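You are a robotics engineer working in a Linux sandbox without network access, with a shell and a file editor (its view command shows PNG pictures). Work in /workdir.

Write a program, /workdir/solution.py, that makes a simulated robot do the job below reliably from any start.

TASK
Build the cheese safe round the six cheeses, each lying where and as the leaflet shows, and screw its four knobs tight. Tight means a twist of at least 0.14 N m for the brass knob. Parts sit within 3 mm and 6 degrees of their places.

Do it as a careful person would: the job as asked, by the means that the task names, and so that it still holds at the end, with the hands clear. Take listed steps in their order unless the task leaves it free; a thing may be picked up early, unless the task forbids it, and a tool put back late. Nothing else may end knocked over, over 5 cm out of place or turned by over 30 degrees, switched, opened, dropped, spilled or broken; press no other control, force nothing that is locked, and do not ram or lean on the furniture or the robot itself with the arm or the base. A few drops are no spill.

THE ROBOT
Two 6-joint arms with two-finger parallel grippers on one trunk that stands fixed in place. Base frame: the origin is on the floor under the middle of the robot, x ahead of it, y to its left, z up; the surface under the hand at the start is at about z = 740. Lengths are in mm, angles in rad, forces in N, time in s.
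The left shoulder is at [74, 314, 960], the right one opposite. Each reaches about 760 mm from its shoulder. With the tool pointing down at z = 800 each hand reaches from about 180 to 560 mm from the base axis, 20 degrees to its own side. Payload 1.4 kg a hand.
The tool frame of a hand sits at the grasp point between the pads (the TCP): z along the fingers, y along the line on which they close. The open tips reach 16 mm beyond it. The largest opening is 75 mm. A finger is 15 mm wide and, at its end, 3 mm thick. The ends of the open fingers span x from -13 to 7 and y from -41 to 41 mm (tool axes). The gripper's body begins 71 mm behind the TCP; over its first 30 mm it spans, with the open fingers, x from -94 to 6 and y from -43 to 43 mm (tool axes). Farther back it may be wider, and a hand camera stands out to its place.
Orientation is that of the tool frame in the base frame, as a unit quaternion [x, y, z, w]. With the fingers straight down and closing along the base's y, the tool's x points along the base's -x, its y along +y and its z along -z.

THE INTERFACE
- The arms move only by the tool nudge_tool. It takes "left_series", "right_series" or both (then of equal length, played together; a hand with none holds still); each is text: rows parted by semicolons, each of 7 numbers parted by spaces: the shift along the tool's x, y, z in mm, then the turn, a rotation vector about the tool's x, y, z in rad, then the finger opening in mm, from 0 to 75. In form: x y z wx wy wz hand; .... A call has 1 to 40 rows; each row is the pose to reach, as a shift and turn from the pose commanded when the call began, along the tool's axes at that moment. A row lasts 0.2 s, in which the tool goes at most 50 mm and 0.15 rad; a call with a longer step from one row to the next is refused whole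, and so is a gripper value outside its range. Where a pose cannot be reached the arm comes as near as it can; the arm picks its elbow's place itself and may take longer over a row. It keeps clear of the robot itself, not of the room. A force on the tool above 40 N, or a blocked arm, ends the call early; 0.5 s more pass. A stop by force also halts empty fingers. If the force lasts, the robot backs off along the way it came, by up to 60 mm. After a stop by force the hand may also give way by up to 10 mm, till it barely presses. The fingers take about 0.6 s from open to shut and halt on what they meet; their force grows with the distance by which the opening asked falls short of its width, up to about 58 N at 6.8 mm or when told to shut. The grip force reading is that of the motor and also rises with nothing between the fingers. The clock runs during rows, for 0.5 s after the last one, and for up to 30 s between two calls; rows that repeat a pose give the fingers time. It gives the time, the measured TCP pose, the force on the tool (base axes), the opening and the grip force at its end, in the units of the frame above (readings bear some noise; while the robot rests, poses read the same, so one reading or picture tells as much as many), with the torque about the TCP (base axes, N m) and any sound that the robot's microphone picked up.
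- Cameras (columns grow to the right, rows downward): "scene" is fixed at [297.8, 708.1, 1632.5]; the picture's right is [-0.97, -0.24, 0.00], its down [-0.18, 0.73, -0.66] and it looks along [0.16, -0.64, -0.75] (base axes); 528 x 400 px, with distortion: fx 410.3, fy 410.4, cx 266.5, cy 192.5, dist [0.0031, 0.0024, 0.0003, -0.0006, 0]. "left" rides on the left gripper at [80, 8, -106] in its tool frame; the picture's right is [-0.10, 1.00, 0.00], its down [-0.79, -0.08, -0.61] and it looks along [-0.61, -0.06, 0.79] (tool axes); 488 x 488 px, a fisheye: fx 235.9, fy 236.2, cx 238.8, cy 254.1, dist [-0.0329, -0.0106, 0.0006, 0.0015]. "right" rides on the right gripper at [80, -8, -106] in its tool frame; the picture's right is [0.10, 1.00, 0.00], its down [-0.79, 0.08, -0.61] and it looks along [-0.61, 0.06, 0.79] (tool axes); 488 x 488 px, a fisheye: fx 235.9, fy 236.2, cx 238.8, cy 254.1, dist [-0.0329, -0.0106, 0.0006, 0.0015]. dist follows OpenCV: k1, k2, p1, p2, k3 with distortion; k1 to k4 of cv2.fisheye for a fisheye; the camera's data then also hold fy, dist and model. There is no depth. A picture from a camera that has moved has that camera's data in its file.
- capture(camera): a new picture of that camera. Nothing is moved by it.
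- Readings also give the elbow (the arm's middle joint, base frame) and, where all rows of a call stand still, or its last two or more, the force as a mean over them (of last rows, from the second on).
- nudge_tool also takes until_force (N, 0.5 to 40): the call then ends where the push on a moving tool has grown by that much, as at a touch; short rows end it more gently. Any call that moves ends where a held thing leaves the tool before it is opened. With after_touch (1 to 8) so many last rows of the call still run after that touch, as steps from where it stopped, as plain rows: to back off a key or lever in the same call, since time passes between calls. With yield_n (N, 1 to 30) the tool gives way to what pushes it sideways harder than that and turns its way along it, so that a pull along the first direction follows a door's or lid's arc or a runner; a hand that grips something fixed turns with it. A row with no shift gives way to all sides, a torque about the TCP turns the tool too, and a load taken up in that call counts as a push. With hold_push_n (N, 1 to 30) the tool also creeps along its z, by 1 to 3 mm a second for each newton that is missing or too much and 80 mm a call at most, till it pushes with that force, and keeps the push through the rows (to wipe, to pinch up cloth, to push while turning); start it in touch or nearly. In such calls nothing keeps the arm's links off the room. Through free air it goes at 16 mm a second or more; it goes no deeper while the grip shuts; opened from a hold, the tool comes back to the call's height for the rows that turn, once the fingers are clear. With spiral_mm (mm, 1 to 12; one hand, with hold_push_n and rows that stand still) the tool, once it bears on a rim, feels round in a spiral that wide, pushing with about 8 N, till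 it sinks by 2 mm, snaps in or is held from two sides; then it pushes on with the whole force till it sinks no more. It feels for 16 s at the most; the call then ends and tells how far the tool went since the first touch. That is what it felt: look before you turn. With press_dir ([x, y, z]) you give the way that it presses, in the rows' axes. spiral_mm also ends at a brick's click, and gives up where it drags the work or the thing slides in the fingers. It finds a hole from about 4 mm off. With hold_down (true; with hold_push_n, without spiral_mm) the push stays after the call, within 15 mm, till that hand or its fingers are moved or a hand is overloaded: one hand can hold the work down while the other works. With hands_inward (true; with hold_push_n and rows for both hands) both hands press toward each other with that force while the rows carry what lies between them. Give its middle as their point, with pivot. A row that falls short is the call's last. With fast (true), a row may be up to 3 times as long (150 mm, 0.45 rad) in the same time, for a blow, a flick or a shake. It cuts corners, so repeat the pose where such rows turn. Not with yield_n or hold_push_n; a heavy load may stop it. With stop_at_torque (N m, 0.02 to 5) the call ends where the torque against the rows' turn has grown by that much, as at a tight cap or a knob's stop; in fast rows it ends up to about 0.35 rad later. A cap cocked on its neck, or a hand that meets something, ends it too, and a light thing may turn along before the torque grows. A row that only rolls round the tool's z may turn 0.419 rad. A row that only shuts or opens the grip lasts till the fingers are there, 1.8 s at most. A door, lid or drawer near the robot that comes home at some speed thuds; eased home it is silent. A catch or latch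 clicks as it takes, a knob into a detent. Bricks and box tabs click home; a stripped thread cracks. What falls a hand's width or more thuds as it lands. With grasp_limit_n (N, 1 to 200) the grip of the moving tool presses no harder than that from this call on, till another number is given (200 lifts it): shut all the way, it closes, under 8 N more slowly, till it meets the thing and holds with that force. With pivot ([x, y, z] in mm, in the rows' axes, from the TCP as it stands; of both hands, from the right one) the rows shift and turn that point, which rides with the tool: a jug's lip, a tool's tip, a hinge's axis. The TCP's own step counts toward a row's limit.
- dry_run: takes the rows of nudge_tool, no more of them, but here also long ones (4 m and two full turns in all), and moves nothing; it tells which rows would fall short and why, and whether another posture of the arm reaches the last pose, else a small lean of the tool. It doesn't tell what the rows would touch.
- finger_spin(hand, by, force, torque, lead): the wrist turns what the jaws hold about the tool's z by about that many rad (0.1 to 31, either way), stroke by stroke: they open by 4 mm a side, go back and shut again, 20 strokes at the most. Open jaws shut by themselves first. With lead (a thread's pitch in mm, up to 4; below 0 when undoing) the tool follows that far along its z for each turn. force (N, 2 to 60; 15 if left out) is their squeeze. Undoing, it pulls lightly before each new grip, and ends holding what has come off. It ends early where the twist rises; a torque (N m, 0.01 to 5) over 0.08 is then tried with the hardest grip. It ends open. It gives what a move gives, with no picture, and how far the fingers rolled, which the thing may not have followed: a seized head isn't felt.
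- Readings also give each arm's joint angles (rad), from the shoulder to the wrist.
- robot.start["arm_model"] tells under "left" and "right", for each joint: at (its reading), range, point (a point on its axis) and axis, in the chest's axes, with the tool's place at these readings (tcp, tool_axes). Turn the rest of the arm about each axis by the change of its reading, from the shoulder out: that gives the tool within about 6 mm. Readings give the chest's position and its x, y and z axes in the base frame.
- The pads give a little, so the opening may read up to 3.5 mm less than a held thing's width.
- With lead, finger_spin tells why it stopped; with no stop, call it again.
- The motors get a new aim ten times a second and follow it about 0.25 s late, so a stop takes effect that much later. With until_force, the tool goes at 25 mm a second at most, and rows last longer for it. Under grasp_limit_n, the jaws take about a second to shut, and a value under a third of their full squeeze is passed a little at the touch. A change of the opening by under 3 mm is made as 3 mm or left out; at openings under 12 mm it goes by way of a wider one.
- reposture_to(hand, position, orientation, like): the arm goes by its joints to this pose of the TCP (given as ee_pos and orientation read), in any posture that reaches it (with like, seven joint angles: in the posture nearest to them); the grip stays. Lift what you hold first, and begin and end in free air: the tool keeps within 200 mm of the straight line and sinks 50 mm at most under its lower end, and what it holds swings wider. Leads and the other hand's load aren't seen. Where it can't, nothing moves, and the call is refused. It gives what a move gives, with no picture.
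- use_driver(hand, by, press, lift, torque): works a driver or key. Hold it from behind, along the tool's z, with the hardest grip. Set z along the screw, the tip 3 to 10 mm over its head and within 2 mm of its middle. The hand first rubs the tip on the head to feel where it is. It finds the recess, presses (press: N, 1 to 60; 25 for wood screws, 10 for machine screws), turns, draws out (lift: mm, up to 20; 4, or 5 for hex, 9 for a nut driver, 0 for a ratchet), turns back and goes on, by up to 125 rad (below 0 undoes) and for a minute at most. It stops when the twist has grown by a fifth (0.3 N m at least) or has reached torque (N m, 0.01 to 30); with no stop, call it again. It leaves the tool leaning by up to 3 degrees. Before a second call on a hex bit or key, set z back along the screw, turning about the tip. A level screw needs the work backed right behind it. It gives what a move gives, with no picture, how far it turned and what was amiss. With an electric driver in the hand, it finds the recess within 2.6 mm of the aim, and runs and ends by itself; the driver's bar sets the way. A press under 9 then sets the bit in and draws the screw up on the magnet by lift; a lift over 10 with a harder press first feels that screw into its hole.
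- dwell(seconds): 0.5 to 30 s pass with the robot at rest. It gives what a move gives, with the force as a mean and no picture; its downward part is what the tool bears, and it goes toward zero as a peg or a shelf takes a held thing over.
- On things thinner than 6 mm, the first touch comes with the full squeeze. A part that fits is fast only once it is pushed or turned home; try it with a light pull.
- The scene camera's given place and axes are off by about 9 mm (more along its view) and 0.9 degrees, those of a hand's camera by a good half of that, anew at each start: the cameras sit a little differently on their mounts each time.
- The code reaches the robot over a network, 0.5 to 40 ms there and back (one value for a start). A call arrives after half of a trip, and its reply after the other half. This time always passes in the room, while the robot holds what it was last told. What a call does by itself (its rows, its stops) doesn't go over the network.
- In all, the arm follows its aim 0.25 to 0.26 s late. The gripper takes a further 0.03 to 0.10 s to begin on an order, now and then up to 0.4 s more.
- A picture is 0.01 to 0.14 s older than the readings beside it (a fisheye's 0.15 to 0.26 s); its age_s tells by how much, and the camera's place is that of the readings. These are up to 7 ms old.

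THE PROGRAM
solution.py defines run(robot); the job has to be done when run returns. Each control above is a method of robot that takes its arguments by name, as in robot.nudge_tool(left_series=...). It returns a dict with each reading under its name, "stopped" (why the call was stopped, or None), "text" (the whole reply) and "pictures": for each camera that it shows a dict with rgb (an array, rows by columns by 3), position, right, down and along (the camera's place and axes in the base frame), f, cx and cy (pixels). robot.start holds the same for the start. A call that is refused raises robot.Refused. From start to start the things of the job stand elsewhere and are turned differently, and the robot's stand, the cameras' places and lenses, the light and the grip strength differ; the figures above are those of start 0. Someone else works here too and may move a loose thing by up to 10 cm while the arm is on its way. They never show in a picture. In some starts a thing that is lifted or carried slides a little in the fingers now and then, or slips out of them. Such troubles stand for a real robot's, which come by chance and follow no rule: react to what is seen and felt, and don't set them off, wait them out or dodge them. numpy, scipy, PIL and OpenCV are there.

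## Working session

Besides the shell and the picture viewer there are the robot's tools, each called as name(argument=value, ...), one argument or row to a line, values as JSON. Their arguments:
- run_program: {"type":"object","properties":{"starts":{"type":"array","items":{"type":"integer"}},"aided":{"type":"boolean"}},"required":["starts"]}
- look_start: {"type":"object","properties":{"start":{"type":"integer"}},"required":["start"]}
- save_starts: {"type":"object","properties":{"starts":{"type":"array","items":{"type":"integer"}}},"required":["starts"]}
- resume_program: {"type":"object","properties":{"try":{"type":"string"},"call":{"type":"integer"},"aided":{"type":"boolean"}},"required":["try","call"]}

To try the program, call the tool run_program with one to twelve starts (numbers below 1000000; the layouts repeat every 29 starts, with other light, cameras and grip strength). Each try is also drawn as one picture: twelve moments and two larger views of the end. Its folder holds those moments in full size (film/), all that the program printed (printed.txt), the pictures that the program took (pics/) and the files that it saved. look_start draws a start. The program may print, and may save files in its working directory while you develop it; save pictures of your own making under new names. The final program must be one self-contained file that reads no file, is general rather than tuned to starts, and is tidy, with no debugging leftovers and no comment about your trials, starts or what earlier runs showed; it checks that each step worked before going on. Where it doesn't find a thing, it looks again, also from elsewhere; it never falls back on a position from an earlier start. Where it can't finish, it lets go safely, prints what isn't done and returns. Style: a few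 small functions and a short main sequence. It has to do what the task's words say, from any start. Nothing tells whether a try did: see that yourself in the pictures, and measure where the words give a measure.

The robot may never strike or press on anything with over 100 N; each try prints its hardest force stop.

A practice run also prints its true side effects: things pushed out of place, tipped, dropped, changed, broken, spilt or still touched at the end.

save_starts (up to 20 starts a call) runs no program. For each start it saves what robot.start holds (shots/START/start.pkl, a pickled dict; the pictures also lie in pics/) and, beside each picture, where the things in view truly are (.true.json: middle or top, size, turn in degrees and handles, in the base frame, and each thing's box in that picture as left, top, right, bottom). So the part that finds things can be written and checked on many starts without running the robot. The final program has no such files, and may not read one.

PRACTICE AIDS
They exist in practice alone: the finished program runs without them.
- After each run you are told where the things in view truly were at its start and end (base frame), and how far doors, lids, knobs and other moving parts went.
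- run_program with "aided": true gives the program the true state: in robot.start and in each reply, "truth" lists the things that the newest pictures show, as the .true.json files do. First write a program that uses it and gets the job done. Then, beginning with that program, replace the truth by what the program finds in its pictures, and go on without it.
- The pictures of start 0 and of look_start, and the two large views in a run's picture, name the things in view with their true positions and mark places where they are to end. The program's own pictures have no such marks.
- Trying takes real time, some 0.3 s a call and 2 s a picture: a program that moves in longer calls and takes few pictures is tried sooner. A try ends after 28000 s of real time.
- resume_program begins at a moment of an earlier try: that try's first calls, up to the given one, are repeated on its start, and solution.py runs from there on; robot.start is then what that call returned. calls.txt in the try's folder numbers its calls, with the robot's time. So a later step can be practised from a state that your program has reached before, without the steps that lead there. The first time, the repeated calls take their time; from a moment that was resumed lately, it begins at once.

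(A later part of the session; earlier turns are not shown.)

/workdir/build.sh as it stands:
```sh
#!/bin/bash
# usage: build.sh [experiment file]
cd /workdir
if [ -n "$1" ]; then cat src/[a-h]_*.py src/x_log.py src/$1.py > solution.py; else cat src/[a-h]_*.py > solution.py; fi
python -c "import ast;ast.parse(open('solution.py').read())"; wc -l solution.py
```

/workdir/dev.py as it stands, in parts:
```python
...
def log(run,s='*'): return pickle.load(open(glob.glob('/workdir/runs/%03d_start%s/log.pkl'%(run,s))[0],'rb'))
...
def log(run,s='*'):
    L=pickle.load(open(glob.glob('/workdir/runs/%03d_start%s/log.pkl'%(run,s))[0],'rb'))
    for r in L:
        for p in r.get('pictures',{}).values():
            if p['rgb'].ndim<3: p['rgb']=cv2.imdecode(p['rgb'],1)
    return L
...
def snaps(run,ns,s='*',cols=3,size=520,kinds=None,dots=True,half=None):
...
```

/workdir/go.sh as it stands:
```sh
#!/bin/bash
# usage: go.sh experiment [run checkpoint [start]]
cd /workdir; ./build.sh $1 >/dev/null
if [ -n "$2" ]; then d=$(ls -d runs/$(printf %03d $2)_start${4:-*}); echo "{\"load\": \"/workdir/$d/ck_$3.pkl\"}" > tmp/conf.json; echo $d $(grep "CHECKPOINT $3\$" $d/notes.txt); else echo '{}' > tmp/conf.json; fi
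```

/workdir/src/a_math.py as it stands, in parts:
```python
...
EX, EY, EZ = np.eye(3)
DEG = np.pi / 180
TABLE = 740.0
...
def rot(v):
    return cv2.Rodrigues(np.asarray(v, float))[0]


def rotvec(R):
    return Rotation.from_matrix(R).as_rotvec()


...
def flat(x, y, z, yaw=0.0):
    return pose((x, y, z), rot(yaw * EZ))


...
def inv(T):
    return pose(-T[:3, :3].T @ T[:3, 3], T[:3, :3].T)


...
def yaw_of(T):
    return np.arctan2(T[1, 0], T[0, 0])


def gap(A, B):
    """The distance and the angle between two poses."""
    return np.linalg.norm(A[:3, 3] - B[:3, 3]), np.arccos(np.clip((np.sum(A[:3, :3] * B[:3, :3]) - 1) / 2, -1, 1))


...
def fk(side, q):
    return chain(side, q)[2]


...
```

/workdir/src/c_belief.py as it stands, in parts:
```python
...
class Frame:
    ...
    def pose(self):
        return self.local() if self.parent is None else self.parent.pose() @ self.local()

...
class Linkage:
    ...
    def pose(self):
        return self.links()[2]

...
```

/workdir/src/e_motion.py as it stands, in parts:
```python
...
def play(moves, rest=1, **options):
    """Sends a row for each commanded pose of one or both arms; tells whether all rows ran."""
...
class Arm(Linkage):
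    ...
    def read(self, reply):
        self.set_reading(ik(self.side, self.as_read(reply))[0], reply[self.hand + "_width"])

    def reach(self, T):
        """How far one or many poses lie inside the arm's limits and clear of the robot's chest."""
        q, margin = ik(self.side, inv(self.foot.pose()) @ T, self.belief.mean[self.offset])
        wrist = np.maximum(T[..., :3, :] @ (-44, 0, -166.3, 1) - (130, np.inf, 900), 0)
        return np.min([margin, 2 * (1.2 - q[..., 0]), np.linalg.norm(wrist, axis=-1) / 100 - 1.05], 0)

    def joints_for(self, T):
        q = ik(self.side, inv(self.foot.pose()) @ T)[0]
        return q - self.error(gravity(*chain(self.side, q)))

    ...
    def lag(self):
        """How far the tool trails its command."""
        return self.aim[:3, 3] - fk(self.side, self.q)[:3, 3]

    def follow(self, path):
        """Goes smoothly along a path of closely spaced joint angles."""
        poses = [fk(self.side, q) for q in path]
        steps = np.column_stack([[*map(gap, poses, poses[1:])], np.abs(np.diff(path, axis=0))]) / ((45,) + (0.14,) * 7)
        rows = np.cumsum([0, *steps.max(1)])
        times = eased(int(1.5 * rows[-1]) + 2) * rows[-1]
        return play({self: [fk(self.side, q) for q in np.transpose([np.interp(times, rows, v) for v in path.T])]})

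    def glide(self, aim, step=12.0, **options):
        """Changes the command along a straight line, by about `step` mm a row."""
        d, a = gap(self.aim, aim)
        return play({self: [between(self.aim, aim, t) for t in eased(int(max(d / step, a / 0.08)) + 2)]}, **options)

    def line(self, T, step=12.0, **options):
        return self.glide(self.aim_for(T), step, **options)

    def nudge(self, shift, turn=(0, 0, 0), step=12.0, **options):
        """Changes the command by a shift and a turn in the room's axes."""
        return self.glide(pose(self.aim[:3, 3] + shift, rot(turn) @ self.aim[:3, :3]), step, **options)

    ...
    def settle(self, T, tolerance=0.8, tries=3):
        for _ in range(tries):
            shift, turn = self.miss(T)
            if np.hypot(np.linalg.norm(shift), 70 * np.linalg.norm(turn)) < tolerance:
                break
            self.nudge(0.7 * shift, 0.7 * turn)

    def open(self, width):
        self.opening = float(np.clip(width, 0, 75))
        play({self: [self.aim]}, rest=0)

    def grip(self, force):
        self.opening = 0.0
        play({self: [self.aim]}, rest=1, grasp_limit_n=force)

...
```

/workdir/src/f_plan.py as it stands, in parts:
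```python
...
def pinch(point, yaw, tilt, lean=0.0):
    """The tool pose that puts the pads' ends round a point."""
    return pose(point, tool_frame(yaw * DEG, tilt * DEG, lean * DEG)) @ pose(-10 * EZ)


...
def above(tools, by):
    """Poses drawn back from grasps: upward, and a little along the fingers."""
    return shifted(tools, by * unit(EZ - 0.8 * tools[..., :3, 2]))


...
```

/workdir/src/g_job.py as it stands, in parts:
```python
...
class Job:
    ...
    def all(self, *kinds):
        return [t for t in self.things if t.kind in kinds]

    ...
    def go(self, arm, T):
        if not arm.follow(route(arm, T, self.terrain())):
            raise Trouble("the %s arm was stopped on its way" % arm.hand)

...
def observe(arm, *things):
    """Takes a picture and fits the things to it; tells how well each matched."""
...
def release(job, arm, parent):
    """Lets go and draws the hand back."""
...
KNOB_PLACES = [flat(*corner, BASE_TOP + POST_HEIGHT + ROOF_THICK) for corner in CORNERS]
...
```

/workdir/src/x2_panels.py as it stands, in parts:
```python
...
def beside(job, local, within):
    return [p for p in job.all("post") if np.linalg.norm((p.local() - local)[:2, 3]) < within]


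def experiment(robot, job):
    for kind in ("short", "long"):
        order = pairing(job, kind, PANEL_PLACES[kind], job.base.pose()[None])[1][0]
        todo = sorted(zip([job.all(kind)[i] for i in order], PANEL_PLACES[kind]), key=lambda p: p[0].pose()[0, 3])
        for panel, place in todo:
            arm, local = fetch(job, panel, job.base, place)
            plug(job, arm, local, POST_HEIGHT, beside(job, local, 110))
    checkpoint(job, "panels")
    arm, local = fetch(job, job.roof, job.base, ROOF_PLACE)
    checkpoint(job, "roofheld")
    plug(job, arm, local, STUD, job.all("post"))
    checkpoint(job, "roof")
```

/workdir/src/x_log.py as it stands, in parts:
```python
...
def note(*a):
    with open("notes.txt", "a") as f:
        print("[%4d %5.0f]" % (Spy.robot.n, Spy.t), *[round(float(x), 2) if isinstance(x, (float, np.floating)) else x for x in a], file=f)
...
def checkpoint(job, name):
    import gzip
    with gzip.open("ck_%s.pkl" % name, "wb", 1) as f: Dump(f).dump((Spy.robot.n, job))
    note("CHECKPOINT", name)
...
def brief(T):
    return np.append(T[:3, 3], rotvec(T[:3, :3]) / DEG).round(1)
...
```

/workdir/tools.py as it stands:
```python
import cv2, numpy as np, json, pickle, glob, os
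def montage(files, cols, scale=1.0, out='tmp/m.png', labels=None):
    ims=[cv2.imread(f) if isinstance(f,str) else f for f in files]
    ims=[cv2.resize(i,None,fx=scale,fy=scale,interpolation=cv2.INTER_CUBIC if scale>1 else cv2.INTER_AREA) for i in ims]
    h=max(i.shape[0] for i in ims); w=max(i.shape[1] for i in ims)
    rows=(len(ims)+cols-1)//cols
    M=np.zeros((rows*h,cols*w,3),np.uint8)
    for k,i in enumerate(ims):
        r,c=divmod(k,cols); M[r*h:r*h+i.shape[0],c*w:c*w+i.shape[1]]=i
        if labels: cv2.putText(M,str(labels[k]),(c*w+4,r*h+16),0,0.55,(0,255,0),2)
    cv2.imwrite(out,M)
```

```bash
cd /workdir && export OMP_NUM_THREADS=1; python - <<'EOF'
from dev import *
for r in log(29):
    if r['call']=='finger_spin': print(r['n'],r['t'],r['stopped'],[l for l in r['text'].split('\n') if not l.startswith(('left_','right_','chest','t:'))],r['left_ee_pos'],r['left_width'],[k for k in r if not k.startswith(('left','right','chest'))])
snaps(29,[478,488,490,492,494,496],kinds=['knob'],cols=3,size=420,half=60)
EOF
tail -8 runs/029_start11/notes.txt | cut -c1-200; cat runs/029_start11/printed.txt | tail -5
```

```text
489 796.9 None ['fingers rolled: 12.497', 'strokes: 5'] [293.1, 107.7, 911.4] 34.2 ['stopped', 'text', 't', 'fingers rolled', 'strokes', 'call', 'args', 'n']
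491 850.0 None ['fingers rolled: 12.497', 'strokes: 5'] [293.6, 107.6, 914.5] 33.1 ['stopped', 'text', 't', 'fingers rolled', 'strokes', 'call', 'args', 'n']
493 914.3 None ['fingers rolled: 12.497', 'strokes: 6'] [285.6, 111.8, 916.7] 33.9 ['stopped', 'text', 't', 'fingers rolled', 'strokes', 'call', 'args', 'n']
495 947.2 the twist at the wrist rose to the torque asked for ['fingers rolled: 2.496', 'strokes: 3', 'stopped: the twist at the wrist rose to the torque asked for'] [285.1, 109.9, 915.2] 53.9 ['stopped', 'text', 't', 'fingers rolled', 'strokes', 'call', 'args', 'n']
497 988.4 the twist at the wrist rose to the torque asked for ['fingers rolled: 4.241', 'strokes: 5', 'stopped: the twist at the wrist rose to the torque asked for'] [284.6, 108.4, 912.6] 33.9 ['stopped', 'text', 't', 'fingers rolled', 'strokes', 'call', 'args', 'n']
499 1005.7 the twist at the wrist rose to the torque asked for ['fingers rolled: 1.082', 'strokes: 3', 'stopped: the twist at the wrist rose to the torque asked for'] [282.6, 114.6, 915.3] 33.6 ['stopped', 'text', 't', 'fingers rolled', 'strokes', 'call', 'args', 'n']
left_grip_force: 0.0
left_joint angles: [0.7, 0.3, 0.0, 1.744, 1.138, 1.593, 0.045]
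left_elbow: [135.1, 237.0, 1212.1]
right_ee_pos: [305.4, -499.2, 1009.8]
right_orientation: [0.261, 0 [  -3.8    1.4   33.4  -15.7 -175.3   -2.1]
[ 500  1006]   see left knob 0.49/37 base 0.76/97 roof 0.44/135 post 0.51/68 finger+ 0.76/64 finger- 0.80/64
[ 500  1006]   knob [ 1.8 -0.5  1.  -1.2 -0.5  0. ]
[ 500  1006] real time 814.09 cpu 2.67
```

View /workdir/tmp/m.png

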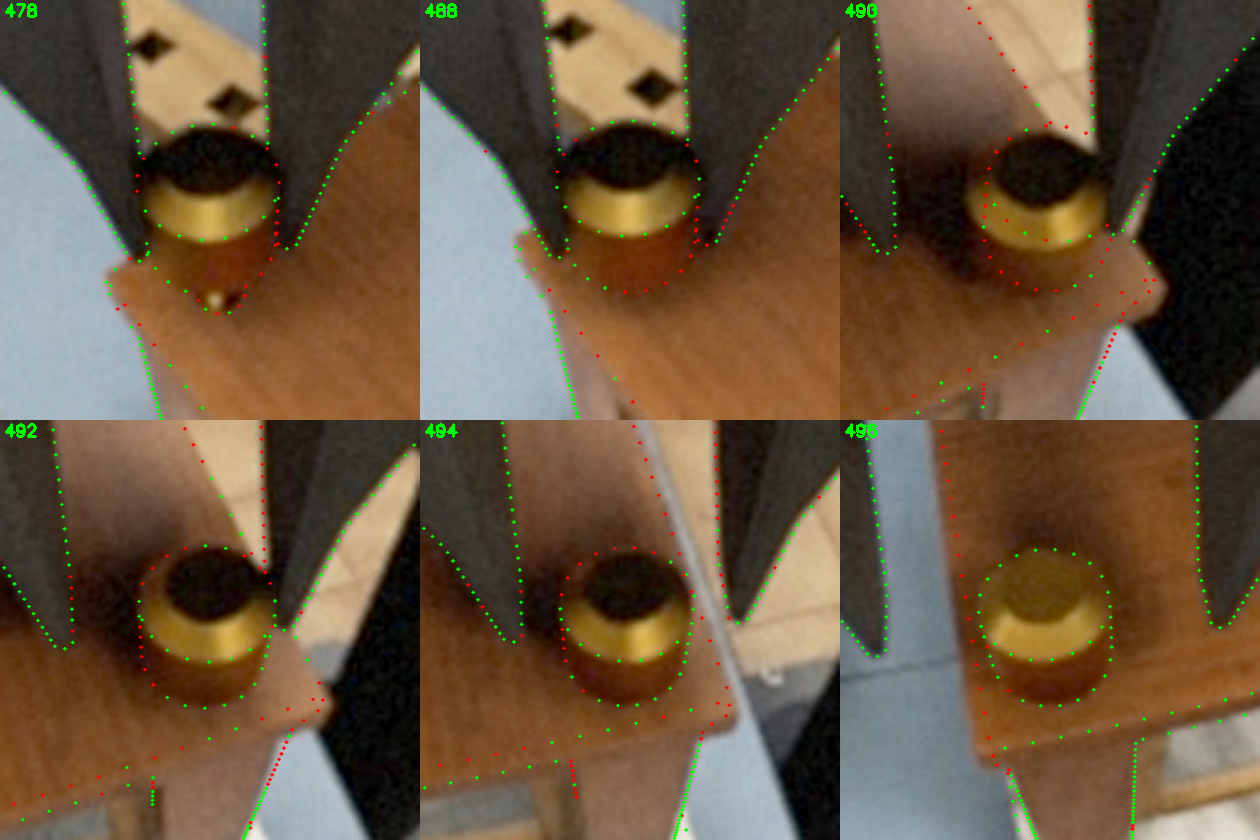

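```bash
cd /workdir && export OMP_NUM_THREADS=1; python - <<'EOF'
s=open('src/x2_panels.py').read()
s=s[:s.index('def experiment')]+'''def stroke_for(arm, place):
    """The longest run of tool poses that turns a knob clockwise, and its angle."""
    best = (0, None)
    for tilt in range(-20, 41, 10):
        tools = np.array([place @ pinch((0, 0, 14), yaw, tilt) for yaw in range(360, -360, -5)])
        stops = np.flatnonzero(np.r_[True, arm.reach(tools) < 0.12, True])
        k = np.diff(stops).argmax()
        run = tools[stops[k]:stops[k + 1] - 1]
        best = max(best, (len(run) - abs(tilt) / 5, run), key=lambda option: option[0])
    return best


def experiment(robot, job):
    arm = job.left; knob = arm.held
    local = min(KNOB_PLACES, key=lambda T: gap(job.base.pose() @ T, knob.pose())[0])
    post = beside(job, local, 20); seen = [knob, job.base, job.roof, *post]
    arm.glide(fk(arm.side, arm.q)); release(job, arm, job.base); observe(arm, *seen)
    place = flat(*knob.pose()[:2, 3], TABLE + local[2, 3])
    score, tools = stroke_for(arm, place); note("stroke", score, len(tools) * 5, np.arccos(-tools[0][2, 2]) / DEG)
    arm.opening = 33.0
    job.go(arm, above(tools[0], 30)); observe(arm, *seen); arm.line(tools[0]); arm.settle(tools[0])
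    def state(tag):
        r = robot.last
        note(tag, (arm.pose() @ pose(10 * EZ) - place)[:3, 3], "lag", arm.lag(), "rotlag", rotvec(arm.aim[:3, :3] @ fk(arm.side, arm.q)[:3, :3].T) / DEG, "yaw", yaw_of(arm.pose()) / DEG, "M", r["left_moment"], "F", r["left_wrist_force"], r["left_width"], r["left_grip_force"], [l for l in r["text"].split("\\n") if not l.startswith(("left_", "right_", "chest", "t:"))])
    for n in range(20):
        state("start")
        arm.grip(20)
        path = np.array([arm.joints_for(T) for T in tools])
        done = play({arm: [fk(arm.side, q) for q in path[1:]]}, stop_at_torque=0.15); state("  end")
        if not done: break
        arm.open(33); arm.follow(path[::-1])
    checkpoint(job, "snug")
    observe(arm, *seen); note("  knob", brief(inv(job.base.pose() @ local) @ knob.pose()))
    arm.open(33); arm.line(tools[len(tools) // 2]) if False else None
    arm.grip(200); state("hard")
    for n in range(24):
        arm.aim = pose(arm.aim[:3, 3], rot(-4 * DEG * EZ) @ arm.aim[:3, :3]) if False else arm.aim
        arm.nudge(0 * EZ, -4 * DEG * EZ); state("step")
'''
open('src/x3.py','w').write(s)
EOF
./go.sh x3 29 knob
```

```text
runs/029_start11 [ 488 755] CHECKPOINT knob
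```

resume_program(
  try="029_start11",
  call=488,
  aided=true,
)

```text
start 11: the program ran to its end; ended at 1007 s after 87 calls; force stops 0; side effects: safe knob is still touched; picture: runs/030_start11/film.png
truly, at the start (base frame, mm): marble base middle [551.0, -46.0, 752.0], turned -90.0 degrees; grooved post middle [347.0, 387.0, 820.0], turned 102.0 degrees; grooved post middle [357.0, 338.0, 820.0], turned 102.0 degrees; grooved post middle [367.0, 289.0, 820.0], turned 102.0 degrees; grooved post middle [377.0, 240.0, 820.0], turned 102.0 degrees; short gauze panel middle [460.0, 313.0, 800.0], turned -88.0 degrees; short gauze panel middle [498.0, 314.0, 800.0], turned -88.0 degrees; long gauze panel middle [536.0, 315.0, 800.0], turned -88.0 degrees; long gauze panel middle [574.0, 316.0, 800.0], turned -88.0 degrees; slatted shelf middle [322.0, -365.0, 768.0], turned -85.0 degrees; wooden roof middle [540.0, -310.0, 758.0], turned 1.0 degrees; round white cheese middle [688.0, 140.0, 757.0], turned 98.0 degrees; pyramid cheese middle [388.0, 168.0, 759.0], turned -173.0 degrees; round yellow cheese middle [379.0, 52.0, 753.0], turned 154.0 degrees; heart cheese middle [389.0, -173.0, 752.0], turned 18.0 degrees; log cheese middle [261.0, 405.0, 754.0], turned -153.0 degrees
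truly, at the end (base frame, mm): marble base middle [364.0, 18.0, 752.0], turned -90.0 degrees; grooved post middle [288.0, -82.0, 823.0], turned 0.0 degrees; grooved post middle [439.0, 119.0, 822.0], turned -180.0 degrees; grooved post middle [438.0, -81.0, 823.0], turned 89.0 degrees; short gauze panel middle [364.0, 118.0, 818.0], turned 1.0 degrees; short gauze panel middle [363.0, -81.0, 818.0], turned 0.0 degrees; long gauze panel middle [439.0, 19.0, 818.0], turned -90.0 degrees; slatted shelf middle [322.0, -365.0, 768.0], turned -85.0 degrees; wooden roof middle [362.0, 19.0, 893.0], turned 90.0 degrees; round white cheese middle [688.0, 140.0, 757.0], turned 98.0 degrees; pyramid cheese middle [406.0, 541.0, 759.0], turned 30.0 degrees; round yellow cheese middle [508.0, 500.0, 753.0], turned -117.0 degrees; heart cheese middle [408.0, -527.0, 752.0], turned 60.0 degrees; log cheese middle [261.0, 405.0, 754.0], turned -153.0 degrees; brass knob middle [288.0, 118.0, 895.0], turned -79.0 degrees; brass knob middle [513.0, -487.0, 751.0], turned -42.0 degrees
```

```bash
cd /workdir && export OMP_NUM_THREADS=1; cat runs/030_start11/notes.txt | sed 's/finger+.*//' | cut -c1-240 | head -70
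```

```text
[ 492   759]   see left knob 0.69/38 base 0.81/54 roof 0.66/167 post 0.50/42 
[ 492   759] stroke 48.0 260 20.0
[ 494   762]   see left knob 0.81/31 roof 0.83/150 
[ 498   767] start [-1.07 -0.42 13.48] lag [ 0.95  0.27 -0.38] rotlag [ 0.05 -0.34 -0.  ] yaw -94.95 M [0.01, 0.01, 0.02] F [-0.1, -0.8, 0.0] 33.1 0.0 ["left joints allow a turn about the tool's z of: [4.189, 0.0]"]
[ 501   780]   end [-0.6   0.14 13.1 ] lag [ 0.6  -0.04  0.98] rotlag [ 0.   -0.21 -0.1 ] yaw 10.07 M [0.04, 0.0, 0.06] F [1.1, -1.2, 0.4] 21.2 18.8 ["left joints allow a turn about the tool's z of: [0.0, -4.189]"]
[ 504   792] start [ 0.25 -0.13 14.62] lag [-0.33  0.19 -0.56] rotlag [ 0.01 -0.4  -0.05] yaw -94.82 M [-0.02, 0.03, -0.03] F [1.1, 0.7, -0.5] 33.1 0.1 ["left joints allow a turn about the tool's z of: [4.189, 0.0]"]
[ 507   805]   end [-0.02 -0.15 14.02] lag [-0.13  0.34 -0.07] rotlag [-0.01 -0.24 -0.4 ] yaw 10.38 M [0.01, -0.06, 0.02] F [1.8, -1.8, -1.5] 21.5 17.0 ["left joints allow a turn about the tool's z of: [0.0, -4.189]"]
[ 510   818] start [-0.14  0.09 14.39] lag [-0.07 -0.03 -0.42] rotlag [-0.05 -0.19 -0.04] yaw -94.87 M [-0.01, 0.0, -0.01] F [1.3, -0.2, 0.9] 33.3 0.2 ["left joints allow a turn about the tool's z of: [4.189, 0.0]"]
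[ 513   831]   end [-0.37  0.2  13.68] lag [ 0.17 -0.06  0.23] rotlag [ 0.19 -0.38 -0.15] yaw 10.2 M [0.01, 0.01, 0.07] F [0.5, -0.5, -0.7] 21.2 17.1 ["left joints allow a turn about the tool's z of: [0.0, -4.189]"]
[ 516   843] start [-0.43 -0.21 13.9 ] lag [0.23 0.27 0.08] rotlag [ 0.08 -0.07  0.24] yaw -95.2 M [0.01, 0.06, 0.02] F [0.3, 0.7, 0.0] 33.1 0.0 ["left joints allow a turn about the tool's z of: [4.189, 0.0]"]
[ 519   856]   end [ 0.28  0.13 13.2 ] lag [-0.43  0.04  0.73] rotlag [-0.03 -0.19 -0.14] yaw 10.11 M [0.01, -0.04, 0.01] F [0.4, 1.4, -3.0] 21.2 18.7 ["left joints allow a turn about the tool's z of: [0.0, -4.189]"]
[ 522   868] start [-0.33 -0.12 14.19] lag [ 0.13  0.17 -0.22] rotlag [ 0.1  -0.06  0.13] yaw -95.1 M [0.0, 0.02, 0.0] F [-0.1, -0.3, -0.5] 33.3 0.0 ["left joints allow a turn about the tool's z of: [4.189, 0.0]"]
[ 525   881]   end [-0.73 -0.58 13.88] lag [0.57 0.74 0.03] rotlag [ 0.15 -0.28 -0.06] yaw 10.09 M [-0.01, 0.06, -0.03] F [1.0, -1.7, -1.2] 21.5 18.4 ["left joints allow a turn about the tool's z of: [0.0, -4.189]"]
[ 528   894] start [-0.73 -0.23 14.77] lag [ 0.53  0.27 -0.82] rotlag [ 0.11 -0.1  -0.13] yaw -94.81 M [0.03, 0.05, -0.03] F [1.2, 0.5, -0.2] 33.3 0.1 ["left joints allow a turn about the tool's z of: [4.189, 0.0]"]
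[ 531   906]   end [-0.26 -0.06 14.01] lag [ 0.07  0.24 -0.07] rotlag [-0.05 -0.42 -0.22] yaw 10.18 M [0.02, 0.01, 0.01] F [1.0, -0.1, -2.3] 20.9 16.0 ["left joints allow a turn about the tool's z of: [0.0, -4.189]"]
[ 534   919] start [-0.22 -0.13 13.87] lag [0.03 0.17 0.08] rotlag [ 0.11 -0.    0.02] yaw -95.0 M [0.02, -0.01, 0.0] F [2.1, 0.5, 0.4] 33.1 0.1 ["left joints allow a turn about the tool's z of: [4.189, 0.0]"]
[ 537   932]   end [-0.15  0.23 13.3 ] lag [-0.03 -0.06  0.63] rotlag [ 0.03 -0.34 -0.17] yaw 10.16 M [-0.02, -0.06, 0.04] F [0.8, 0.0, -1.3] 21.2 18.7 ["left joints allow a turn about the tool's z of: [0.0, -4.189]"]
[ 540   944] start [-1.33  0.38 13.4 ] lag [ 1.13 -0.33  0.58] rotlag [ 0.08 -0.07  0.13] yaw -95.08 M [-0.01, 0.02, -0.02] F [0.3, -0.9, -0.3] 33.3 0.1 ["left joints allow a turn about the tool's z of: [4.189, 0.0]"]
[ 543   957]   end [-0.56 -0.33 13.12] lag [0.47 0.54 0.83] rotlag [ 0.04 -0.11 -0.35] yaw 10.35 M [-0.02, -0.12, 0.04] F [1.9, -1.1, 0.3] 21.2 18.1 ["left joints allow a turn about the tool's z of: [0.0, -4.189]"]
[ 546   970] start [ 0.16 -0.78 14.58] lag [-0.37  0.87 -0.62] rotlag [-0.03 -0.13  0.13] yaw -95.06 M [0.02, 0.0, -0.04] F [0.9, 0.0, -0.2] 33.1 0.1 ["left joints allow a turn about the tool's z of: [4.189, 0.0]"]
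[ 548   978] !! stopped in row 28 (left hand): the torque grew by the amount asked; the commanded pose is now the measured one []
[ 548   978]   end [ 0.16  1.02 13.54] lag [0. 0. 0.] rotlag [0. 0. 0.] yaw 131.93 M [-0.03, 0.09, -0.11] F [0.5, 0.4, 0.3] 20.9 17.2 ["left joints allow a turn about the tool's z of: [2.094, -2.094]", 'stopped in row 28 (left hand): the to
[ 548   978] CHECKPOINT snug
[ 549   978]   see left knob 0.53/33 base 0.85/96 roof 0.59/57 post 0.61/31 
[ 549   978]   knob [  -0.2    0.9    7.4   -1.     1.4 -121.2]
[ 551   980] hard [ 0.44 -0.41 12.67] lag [0.  0.5 0. ] rotlag [-0.16  0.23  0.03] yaw 131.88 M [-0.02, 0.09, 0.04] F [0.4, -0.3, 1.3] 20.6 50.9 ["left joints allow a turn about the tool's z of: [2.094, -2.094]"]
[ 552   981] step [ 0.19 -0.84 12.7 ] lag [0.4 1.1 0. ] rotlag [-0.11  0.35 -1.82] yaw 129.75 M [0.04, -0.09, 0.13] F [-0.1, -0.1, 0.8] 20.6 51.5 ["left joints allow a turn about the tool's z of: [1.92, -2.269]"]
[ 553   982] step [ 0.06 -0.78 12.86] lag [ 0.8  1.3 -0.1] rotlag [-0.24  0.34 -1.99] yaw 125.94 M [0.03, 0.03, 0.21] F [0.6, -1.1, 0.0] 20.6 50.2 ["left joints allow a turn about the tool's z of: [1.92, -2.269]"]
[ 554   983] step [ 0.25 -0.84 13.5 ] lag [ 0.9  1.6 -0.7] rotlag [-0.38  0.47 -2.01] yaw 122.01 M [-0.04, 0.09, 0.32] F [1.4, -0.2, 0.9] 20.6 51.4 ["left joints allow a turn about the tool's z of: [1.92, -2.269]"]
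[ 555   984] step [ 0.16 -0.47 13.13] lag [ 1.2  1.4 -0.3] rotlag [-0.42  0.38 -2.7 ] yaw 118.67 M [0.05, -0.04, 0.27] F [-0.3, 0.4, 0.7] 20.6 50.4 ["left joints allow a turn about the tool's z of: [1.745, -2.443]"]
[ 556   986] step [-0.07 -0.19 13.5 ] lag [ 1.7  1.3 -0.7] rotlag [-0.04  0.65 -2.81] yaw 114.8 M [0.08, -0.03, 0.35] F [2.2, -1.5, 1.7] 20.6 51.4 ["left joints allow a turn about the tool's z of: [1.745, -2.443]"]
[ 557   987] step [-0.16  0.32 13.34] lag [ 2.1  1.  -0.5] rotlag [-0.62  0.6  -2.87] yaw 110.9 M [0.03, -0.02, 0.37] F [1.7, -1.1, 2.3] 20.9 51.3 ["left joints allow a turn about the tool's z of: [1.745, -2.443]"]
[ 558   988] step [-0.51  0.94 13.41] lag [ 2.7  0.5 -0.6] rotlag [-0.49  0.53 -2.85] yaw 106.81 M [0.01, -0.05, 0.38] F [1.5, -1.3, 2.7] 20.9 51.2 ["left joints allow a turn about the tool's z of: [1.571, -2.618]"]
[ 559   989] step [-0.15  1.32 13.65] lag [ 2.6  0.2 -0.9] rotlag [-0.34  0.32 -2.29] yaw 102.13 M [-0.01, 0.01, 0.33] F [0.8, -2.3, 1.6] 20.9 50.8 ["left joints allow a turn about the tool's z of: [1.571, -2.618]"]
[ 560   990] step [-0.19  1.62 13.31] lag [ 2.9  0.  -0.6] rotlag [-0.59  0.21 -2.3 ] yaw 98.08 M [0.07, -0.14, 0.23] F [-0.2, 1.2, 0.6] 20.9 51.0 ["left joints allow a turn about the tool's z of: [1.571, -2.618]"]
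[ 561   991] step [ 0.06  1.25 13.5 ] lag [ 2.9  0.4 -0.9] rotlag [-0.3   0.2  -2.16] yaw 93.9 M [0.05, -0.11, 0.19] F [-0.2, -1.9, 2.9] 20.9 51.1 ["left joints allow a turn about the tool's z of: [1.396, -2.793]"]
[ 562   992] step [ 0.11  1.18 13.4 ] lag [ 3.1  0.5 -0.9] rotlag [-0.13  0.34 -2.34] yaw 90.09 M [0.05, 0.0, 0.2] F [1.1, -2.9, 3.7] 20.6 50.5 ["left joints allow a turn about the tool's z of: [1.396, -2.793]"]
[ 563   994] step [ 0.2   1.06 13.39] lag [ 3.2  0.6 -1. ] rotlag [ 0.16  0.32 -2.86] yaw 86.59 M [0.06, -0.03, 0.34] F [-0.2, -3.8, 4.9] 20.6 51.0 ["left joints allow a turn about the tool's z of: [1.396, -2.793]"]
[ 564   995] step [ 0.27  0.7  13.51] lag [ 3.4  1.  -1.2] rotlag [-0.15  0.4  -2.84] yaw 82.55 M [0.01, -0.08, 0.31] F [0.3, -2.1, 4.3] 20.6 50.5 ["left joints allow a turn about the tool's z of: [1.222, -2.967]"]
[ 565   996] step [ 0.38  1.16 13.29] lag [ 3.5  0.5 -1.1] rotlag [-0.08  0.37 -2.85] yaw 78.52 M [-0.06, -0.08, 0.29] F [-0.5, -1.8, 3.4] 20.6 51.0 ["left joints allow a turn about the tool's z of: [1.222, -2.967]"]
[ 566   997] step [ 1.22  2.12 13.48] lag [ 2.9 -0.5 -1.4] rotlag [-0.16  0.56 -2.89] yaw 74.57 M [0.03, -0.11, 0.34] F [-0.2, -4.5, 4.5] 20.6 51.1 ["left joints allow a turn about the tool's z of: [1.222, -2.967]"]
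[ 567   998] step [ 1.    2.12 13.48] lag [ 3.4 -0.5 -1.5] rotlag [-0.41  0.92 -2.96] yaw 70.67 M [0.01, -0.16, 0.31] F [-0.1, -1.3, 3.9] 20.6 51.3 ["left joints allow a turn about the tool's z of: [1.047, -3.142]"]
[ 568   999] step [ 1.23  2.72 13.44] lag [ 3.3 -1.2 -1.6] rotlag [-0.12  0.93 -3.67] yaw 67.39 M [-0.03, -0.26, 0.4] F [-2.2, -2.4, 5.4] 20.9 50.9 ["left joints allow a turn about the tool's z of: [1.047, -3.142]"]
[ 569  1000] step [ 1.59  3.   13.68] lag [ 3.1 -1.6 -2. ] rotlag [-0.04  0.92 -3.61] yaw 63.29 M [-0.03, -0.32, 0.37] F [-0.2, -2.4, 2.3] 20.9 50.8 ["left joints allow a turn about the tool's z of: [0.873, -3.316]"]
[ 570  1002] step [ 2.2   3.07 13.2 ] lag [ 2.6 -1.8 -1.7] rotlag [-0.04  0.7  -3.25] yaw 58.81 M [-0.05, -0.16, 0.35] F [-1.2, -1.7, 4.0] 21.2 50.7 ["left joints allow a turn about the tool's z of: [0.873, -3.316]"]
[ 571  1003] step [ 2.45  2.82 13.09] lag [ 2.5 -1.7 -1.8] rotlag [ 0.04  0.72 -2.6 ] yaw 54.14 M [-0.03, -0.13, 0.29] F [-2.7, -1.1, 5.0] 21.2 50.6 ["left joints allow a turn about the tool's z of: [0.873, -3.316]"]
[ 572  1004] step [ 3.2   2.64 13.38] lag [ 1.8 -1.7 -2.3] rotlag [ 0.05  0.56 -2.34] yaw 49.79 M [-0.1, -0.15, 0.16] F [-2.1, -1.6, 5.5] 20.9 50.9 ["left joints allow a turn about the tool's z of: [0.698, -3.491]"]
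[ 573  1005] step [ 2.89  1.99 13.29] lag [ 2.2 -1.2 -2.4] rotlag [ 0.19  0.61 -2.5 ] yaw 45.96 M [-0.05, -0.17, 0.25] F [-2.5, -2.4, 4.5] 20.9 51.4 ["left joints allow a turn about the tool's z of: [0.698, -3.491]"]
[ 574  1006] step [ 2.21  1.52 13.17] lag [ 2.9 -0.9 -2.5] rotlag [ 0.34  0.41 -2.58] yaw 42.0 M [-0.09, -0.13, 0.26] F [-3.2, -1.3, 5.3] 20.6 51.1 ["left joints allow a turn about the tool's z of: [0.524, -3.665]"]
[ 575  1008] step [ 2.78  1.84 12.97] lag [ 2.4 -1.4 -2.5] rotlag [ 0.4   0.69 -2.71] yaw 38.17 M [-0.06, -0.12, 0.29] F [-3.3, -1.2, 4.9] 20.6 50.8 ["left joints allow a turn about the tool's z of: [0.524, -3.665]"]
[ 575  1008] real time 561.59 cpu 1.7
```

```bash
cd /workdir && export OMP_NUM_THREADS=1; ls runs/030_start11/pics | tail; cat runs/030_start11/pics/$(ls runs/030_start11/pics | grep json | tail -1) | head -c 600; echo; tail -3 runs/030_start11/calls.txt | cut -c1-300; python - <<'EOF'
from dev import *
for r in log(30):
    if r['n'] in (548,575): print(r['text'][-700:]); print(r.keys())
EOF
```

```text
543_left.json
543_left.png
548_left.json
548_left.png
550_left.json
550_left.png
609_left.json
609_left.png
{"position": [261.1, 143.8, 1030.6], "right": [0.7804, 0.6252, -0.0096], "down": [0.5936, -0.7359, 0.3257], "along": [0.1966, -0.2599, -0.9454], "f": 235.9, "cx": 238.8, "cy": 254.1, "fy": 236.2, "dist": [-0.0329, -0.0106, 0.0006, 0.0015], "model": "fisheye", "age_s": 0.213}
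573 1005.1 s nudge_tool
574 1006.3 s nudge_tool
575 1007.5 s nudge_tool
0.9
left_grip_force: 17.2
left_joint angles: [0.731, 0.593, 0.0, 1.466, 1.408, 1.614, -0.059]
left_elbow: [185.1, 188.0, 1179.0]
right_ee_pos: [305.7, -498.8, 1009.7]
right_orientation: [0.261, 0.96, -0.018, 0.1]
right_wrist_force: [0.1, -0.9, 1.1]
right_moment: [-0.01, 0.0, 0.02]
right_width: 31.3
right_grip_force: 0.0
right_joint angles: [-0.684, 0.159, 0.0, 1.52, 1.265, 1.524, -0.15]
right_elbow: [108.2, -339.1, 1220.9]
left joints allow a turn about the tool's z of: [2.094, -2.094]
chest position: [0.2, -0.1, 959.8]
chest axes: [[1.0, 0.0, 0.0], [0.0, 1.0, 0.0], [0.0, 0.0, 1.0]]
stopped in row 28 (left hand): the torque grew by the amount asked; the commanded pose is now the measured one
dict_keys(['stopped', 'text', 't', 'left_ee_pos', 'left_orientation', 'left_wrist_force', 'left_moment', 'left_width', 'left_grip_force', 'left_joint angles', 'left_elbow', 'right_ee_pos', 'right_orientation', 'right_wrist_force', 'right_moment', 'right_width', 'right_grip_force', 'right_joint angles', 'right_elbow', "left joints allow a turn about the tool's z of", 'chest position', 'chest axes', 'stopped in row 28 (left hand)', 'call', 'args', 'n'])
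.162, -0.041]
left_wrist_force: [-3.3, -1.2, 4.9]
left_moment: [-0.06, -0.12, 0.29]
left_width: 20.6
left_grip_force: 50.8
left_joint angles: [1.033, 0.14, 0.0, 2.072, 0.955, 1.904, -1.386]
left_elbow: [89.1, 251.2, 1220.9]
right_ee_pos: [305.7, -498.7, 1009.7]
right_orientation: [0.261, 0.96, -0.018, 0.1]
right_wrist_force: [0.7, -0.1, 0.4]
right_moment: [-0.02, 0.04, -0.01]
right_width: 31.3
right_grip_force: 0.1
right_joint angles: [-0.684, 0.159, 0.0, 1.52, 1.265, 1.524, -0.15]
right_elbow: [108.2, -339.1, 1220.9]
left joints allow a turn about the tool's z of: [0.524, -3.665]
chest position: [0.1, -0.1, 959.8]
chest axes: [[1.0, 0.0, 0.0001], [0.0, 1.0, 0.0001], [-0.0001, -0.0001, 1.0]]
dict_keys(['stopped', 'text', 't', 'left_ee_pos', 'left_orientation', 'left_wrist_force', 'left_moment', 'left_width', 'left_grip_force', 'left_joint angles', 'left_elbow', 'right_ee_pos', 'right_orientation', 'right_wrist_force', 'right_moment', 'right_width', 'right_grip_force', 'right_joint angles', 'right_elbow', "left joints allow a turn about the tool's z of", 'chest position', 'chest axes', 'call', 'args', 'n'])
```

```bash
cd /workdir && export OMP_NUM_THREADS=1; python - <<'EOF'
s=open('src/x3.py').read()
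s=s[:s.index('def experiment')]+'''def experiment(robot, job):
    arm = job.left
    knob = [k for k in job.all("knob") if k.parent is job.base][0]
    local = min(KNOB_PLACES, key=lambda T: gap(job.base.pose() @ T, knob.pose())[0])
    place = flat(*knob.pose()[:2, 3], TABLE + local[2, 3])
    def state(tag):
        r = robot.last
        t = robot.capture(camera="left")["truth"]; t = t["things"] if isinstance(t, dict) else t
        note(tag, "rotlag", rotvec(arm.aim[:3, :3] @ fk(arm.side, arm.q)[:3, :3].T)[2] / DEG, "yaw", yaw_of(arm.pose()) / DEG, "M", r["left_moment"][2], r["left_grip_force"], [(x["name"][-4:], x["yaw"], x["centre"][2]) for x in t if x["centre"][2] > 800 and abs(x["centre"][0] - 288) + abs(x["centre"][1] - 118) < 20], [l for l in r["text"].split("\\n") if not l.startswith(("left", "right_", "chest", "t:"))])
    arm.nudge(0 * EZ); state("stop")
    for force, n, by in ((20, 4, 6), (200, 5, 6), (200, 1, 40)):
        arm.open(33); state("open"); arm.grip(force); state("grip")
        for k in range(n):
            arm.nudge(0 * EZ, -by * DEG * EZ); state("step")
    arm.open(33); state("open")
    arm.line(place @ pinch((0, 0, 11), 120, 0)) if False else None
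    T = flat(*place[:3, 3], yaw_of(arm.pose()) + np.pi) 
    for k in range(3):
        job.go(arm, above(arm.pose(), 30)); start = place @ pinch((0, 0, 10), 30, 0) ; job.go(arm, above(start, 30)); arm.line(start); arm.settle(start); arm.grip(200); state("grip")
        arm.nudge(0 * EZ, -40 * DEG * EZ); state("step"); arm.nudge(0 * EZ, -60 * DEG * EZ); state("step"); arm.open(33); state("open")
'''
open('src/x3.py','w').write(s)
EOF
./go.sh x3 30 snug
```

```text
runs/030_start11 [ 548 978] CHECKPOINT snug
```

resume_program(
  try="030_start11",
  call=548,
  aided=true,
)

```text
start 11: the program ran to its end; ended at 1064 s after 76 calls; force stops 0; side effects: none; picture: runs/031_start11/film.png
truly, at the start (base frame, mm): marble base middle [551.0, -46.0, 752.0], turned -90.0 degrees; grooved post middle [347.0, 387.0, 820.0], turned 102.0 degrees; grooved post middle [357.0, 338.0, 820.0], turned 102.0 degrees; grooved post middle [367.0, 289.0, 820.0], turned 102.0 degrees; grooved post middle [377.0, 240.0, 820.0], turned 102.0 degrees; short gauze panel middle [460.0, 313.0, 800.0], turned -88.0 degrees; short gauze panel middle [498.0, 314.0, 800.0], turned -88.0 degrees; long gauze panel middle [536.0, 315.0, 800.0], turned -88.0 degrees; long gauze panel middle [574.0, 316.0, 800.0], turned -88.0 degrees; slatted shelf middle [322.0, -365.0, 768.0], turned -85.0 degrees; wooden roof middle [540.0, -310.0, 758.0], turned 1.0 degrees; round white cheese middle [688.0, 140.0, 757.0], turned 98.0 degrees; pyramid cheese middle [388.0, 168.0, 759.0], turned -173.0 degrees; round yellow cheese middle [379.0, 52.0, 753.0], turned 154.0 degrees; heart cheese middle [389.0, -173.0, 752.0], turned 18.0 degrees; log cheese middle [261.0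, 405.0, 754.0], turned -153.0 degrees
truly, at the end (base frame, mm): marble base middle [364.0, 18.0, 752.0], turned -90.0 degrees; grooved post middle [288.0, 118.0, 822.0], turned -93.0 degrees; grooved post middle [289.0, -82.0, 822.0], turned 0.0 degrees; grooved post middle [439.0, 119.0, 822.0], turned -180.0 degrees; grooved post middle [439.0, -81.0, 822.0], turned 89.0 degrees; short gauze panel middle [364.0, 117.0, 818.0], turned 1.0 degrees; short gauze panel middle [363.0, -81.0, 818.0], turned 0.0 degrees; long gauze panel middle [439.0, 18.0, 818.0], turned -90.0 degrees; slatted shelf middle [322.0, -365.0, 768.0], turned -85.0 degrees; wooden roof middle [363.0, 20.0, 892.0], turned 90.0 degrees; round white cheese middle [688.0, 140.0, 757.0], turned 98.0 degrees; round yellow cheese middle [508.0, 500.0, 753.0], turned -117.0 degrees; heart cheese middle [408.0, -527.0, 752.0], turned 60.0 degrees; brass knob middle [288.0, 118.0, 895.0], turned -82.0 degrees; brass knob middle [513.0, -487.0, 751.0], turned -42.0 degrees; brass knob middle [344.0, -214.0, 751.0], turned -2.0 degrees
```

```bash
cd /workdir && export OMP_NUM_THREADS=1; cat runs/031_start11/notes.txt | cut -c1-200 | head -50
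```

```text
[ 550   979] stop rotlag 0.15 yaw 131.81 M -0.03 17.1 [('knob', -63.0, 895.0)] []
[ 552   980] open rotlag 0.04 yaw 131.93 M 0.0 0.0 [('knob', -63.0, 895.0)] []
[ 554   982] grip rotlag -0.32 yaw 132.42 M 0.02 17.9 [('knob', -63.0, 895.0)] []
[ 556   983] step rotlag -1.67 yaw 127.76 M 0.14 17.8 [('knob', -65.0, 895.0)] []
[ 558   984] step rotlag -2.01 yaw 122.0 M 0.15 18.7 [('post', -94.0, 823.0), ('knob', -66.0, 895.0)] []
[ 560   986] step rotlag -1.75 yaw 115.6 M 0.11 19.1 [('post', -94.0, 823.0), ('knob', -67.0, 895.0)] []
[ 562   987] step rotlag -1.54 yaw 109.34 M 0.09 18.8 [('post', -94.0, 823.0), ('knob', -67.0, 895.0)] []
[ 564   988] open rotlag -1.13 yaw 108.94 M 0.03 0.0 [('post', -93.0, 823.0), ('knob', -67.0, 895.0)] []
[ 566   989] grip rotlag -1.2 yaw 108.92 M 0.02 50.9 [('post', -93.0, 823.0), ('knob', -67.0, 895.0)] []
[ 568   991] step rotlag -2.1 yaw 103.91 M 0.13 50.9 [('post', -94.0, 822.0), ('knob', -67.0, 895.0)] []
[ 570   992] step rotlag -2.44 yaw 98.22 M 0.21 50.8 [('post', -94.0, 822.0), ('knob', -68.0, 895.0)] []
[ 572   994] step rotlag -2.68 yaw 92.49 M 0.26 50.9 [('post', -94.0, 822.0), ('knob', -72.0, 895.0)] []
[ 574   995] step rotlag -3.11 yaw 86.78 M 0.32 50.9 [('post', -94.0, 823.0), ('knob', -74.0, 895.0)] []
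[ 576   996] step rotlag -2.94 yaw 80.61 M 0.36 50.7 [('post', -94.0, 822.0), ('knob', -75.0, 895.0)] []
[ 578   997] open rotlag -0.98 yaw 78.41 M 0.02 0.1 [('post', -94.0, 822.0), ('knob', -74.0, 895.0)] []
[ 580   998] grip rotlag -0.97 yaw 78.44 M 0.05 51.2 [('post', -94.0, 823.0), ('knob', -74.0, 895.0)] []
[ 582  1001] step rotlag -2.63 yaw 40.01 M 0.3 51.3 [('knob', -80.0, 895.0)] []
[ 584  1003] open rotlag -3.02 yaw 40.4 M 0.02 0.1 [('knob', -80.0, 895.0)] []
[ 592  1018] grip rotlag -0.76 yaw -149.89 M 0.02 51.0 [('post', -94.0, 823.0)] []
[ 594  1021] step rotlag -3.21 yaw 172.58 M 0.29 50.8 [('post', -94.0, 823.0), ('knob', -81.0, 895.0)] []
[ 596  1025] step rotlag -3.69 yaw 113.07 M 0.34 51.2 [('post', -94.0, 823.0), ('knob', -81.0, 895.0)] []
[ 598  1026] open rotlag -1.23 yaw 110.6 M 0.03 0.1 [('post', -93.0, 822.0), ('knob', -80.0, 895.0)] []
[ 606  1038] grip rotlag -0.49 yaw -150.13 M 0.02 51.6 [('post', -93.0, 822.0)] []
[ 608  1041] step rotlag -2.84 yaw 172.23 M 0.32 50.7 [('post', -94.0, 823.0), ('knob', -81.0, 895.0)] []
[ 610  1045] step rotlag -3.19 yaw 112.61 M 0.35 51.4 [('post', -94.0, 823.0), ('knob', -82.0, 895.0)] []
[ 612  1046] open rotlag -1.02 yaw 110.44 M -0.05 0.0 [('post', -93.0, 823.0), ('knob', -81.0, 895.0)] []
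[ 618  1056] grip rotlag -0.27 yaw -149.84 M -0.05 51.6 [('post', -93.0, 822.0)] []
[ 620  1059] step rotlag -2.68 yaw 172.57 M 0.31 51.2 [('post', -94.0, 823.0), ('knob', -82.0, 895.0)] []
[ 622  1062] step rotlag -3.38 yaw 113.3 M 0.3 50.7 [('post', -94.0, 823.0), ('knob', -83.0, 895.0)] []
[ 624  1064] open rotlag -0.8 yaw 110.72 M -0.01 0.1 [('post', -93.0, 822.0), ('knob', -82.0, 895.0)] []
[ 624  1064] real time 605.59 cpu 1.93
```

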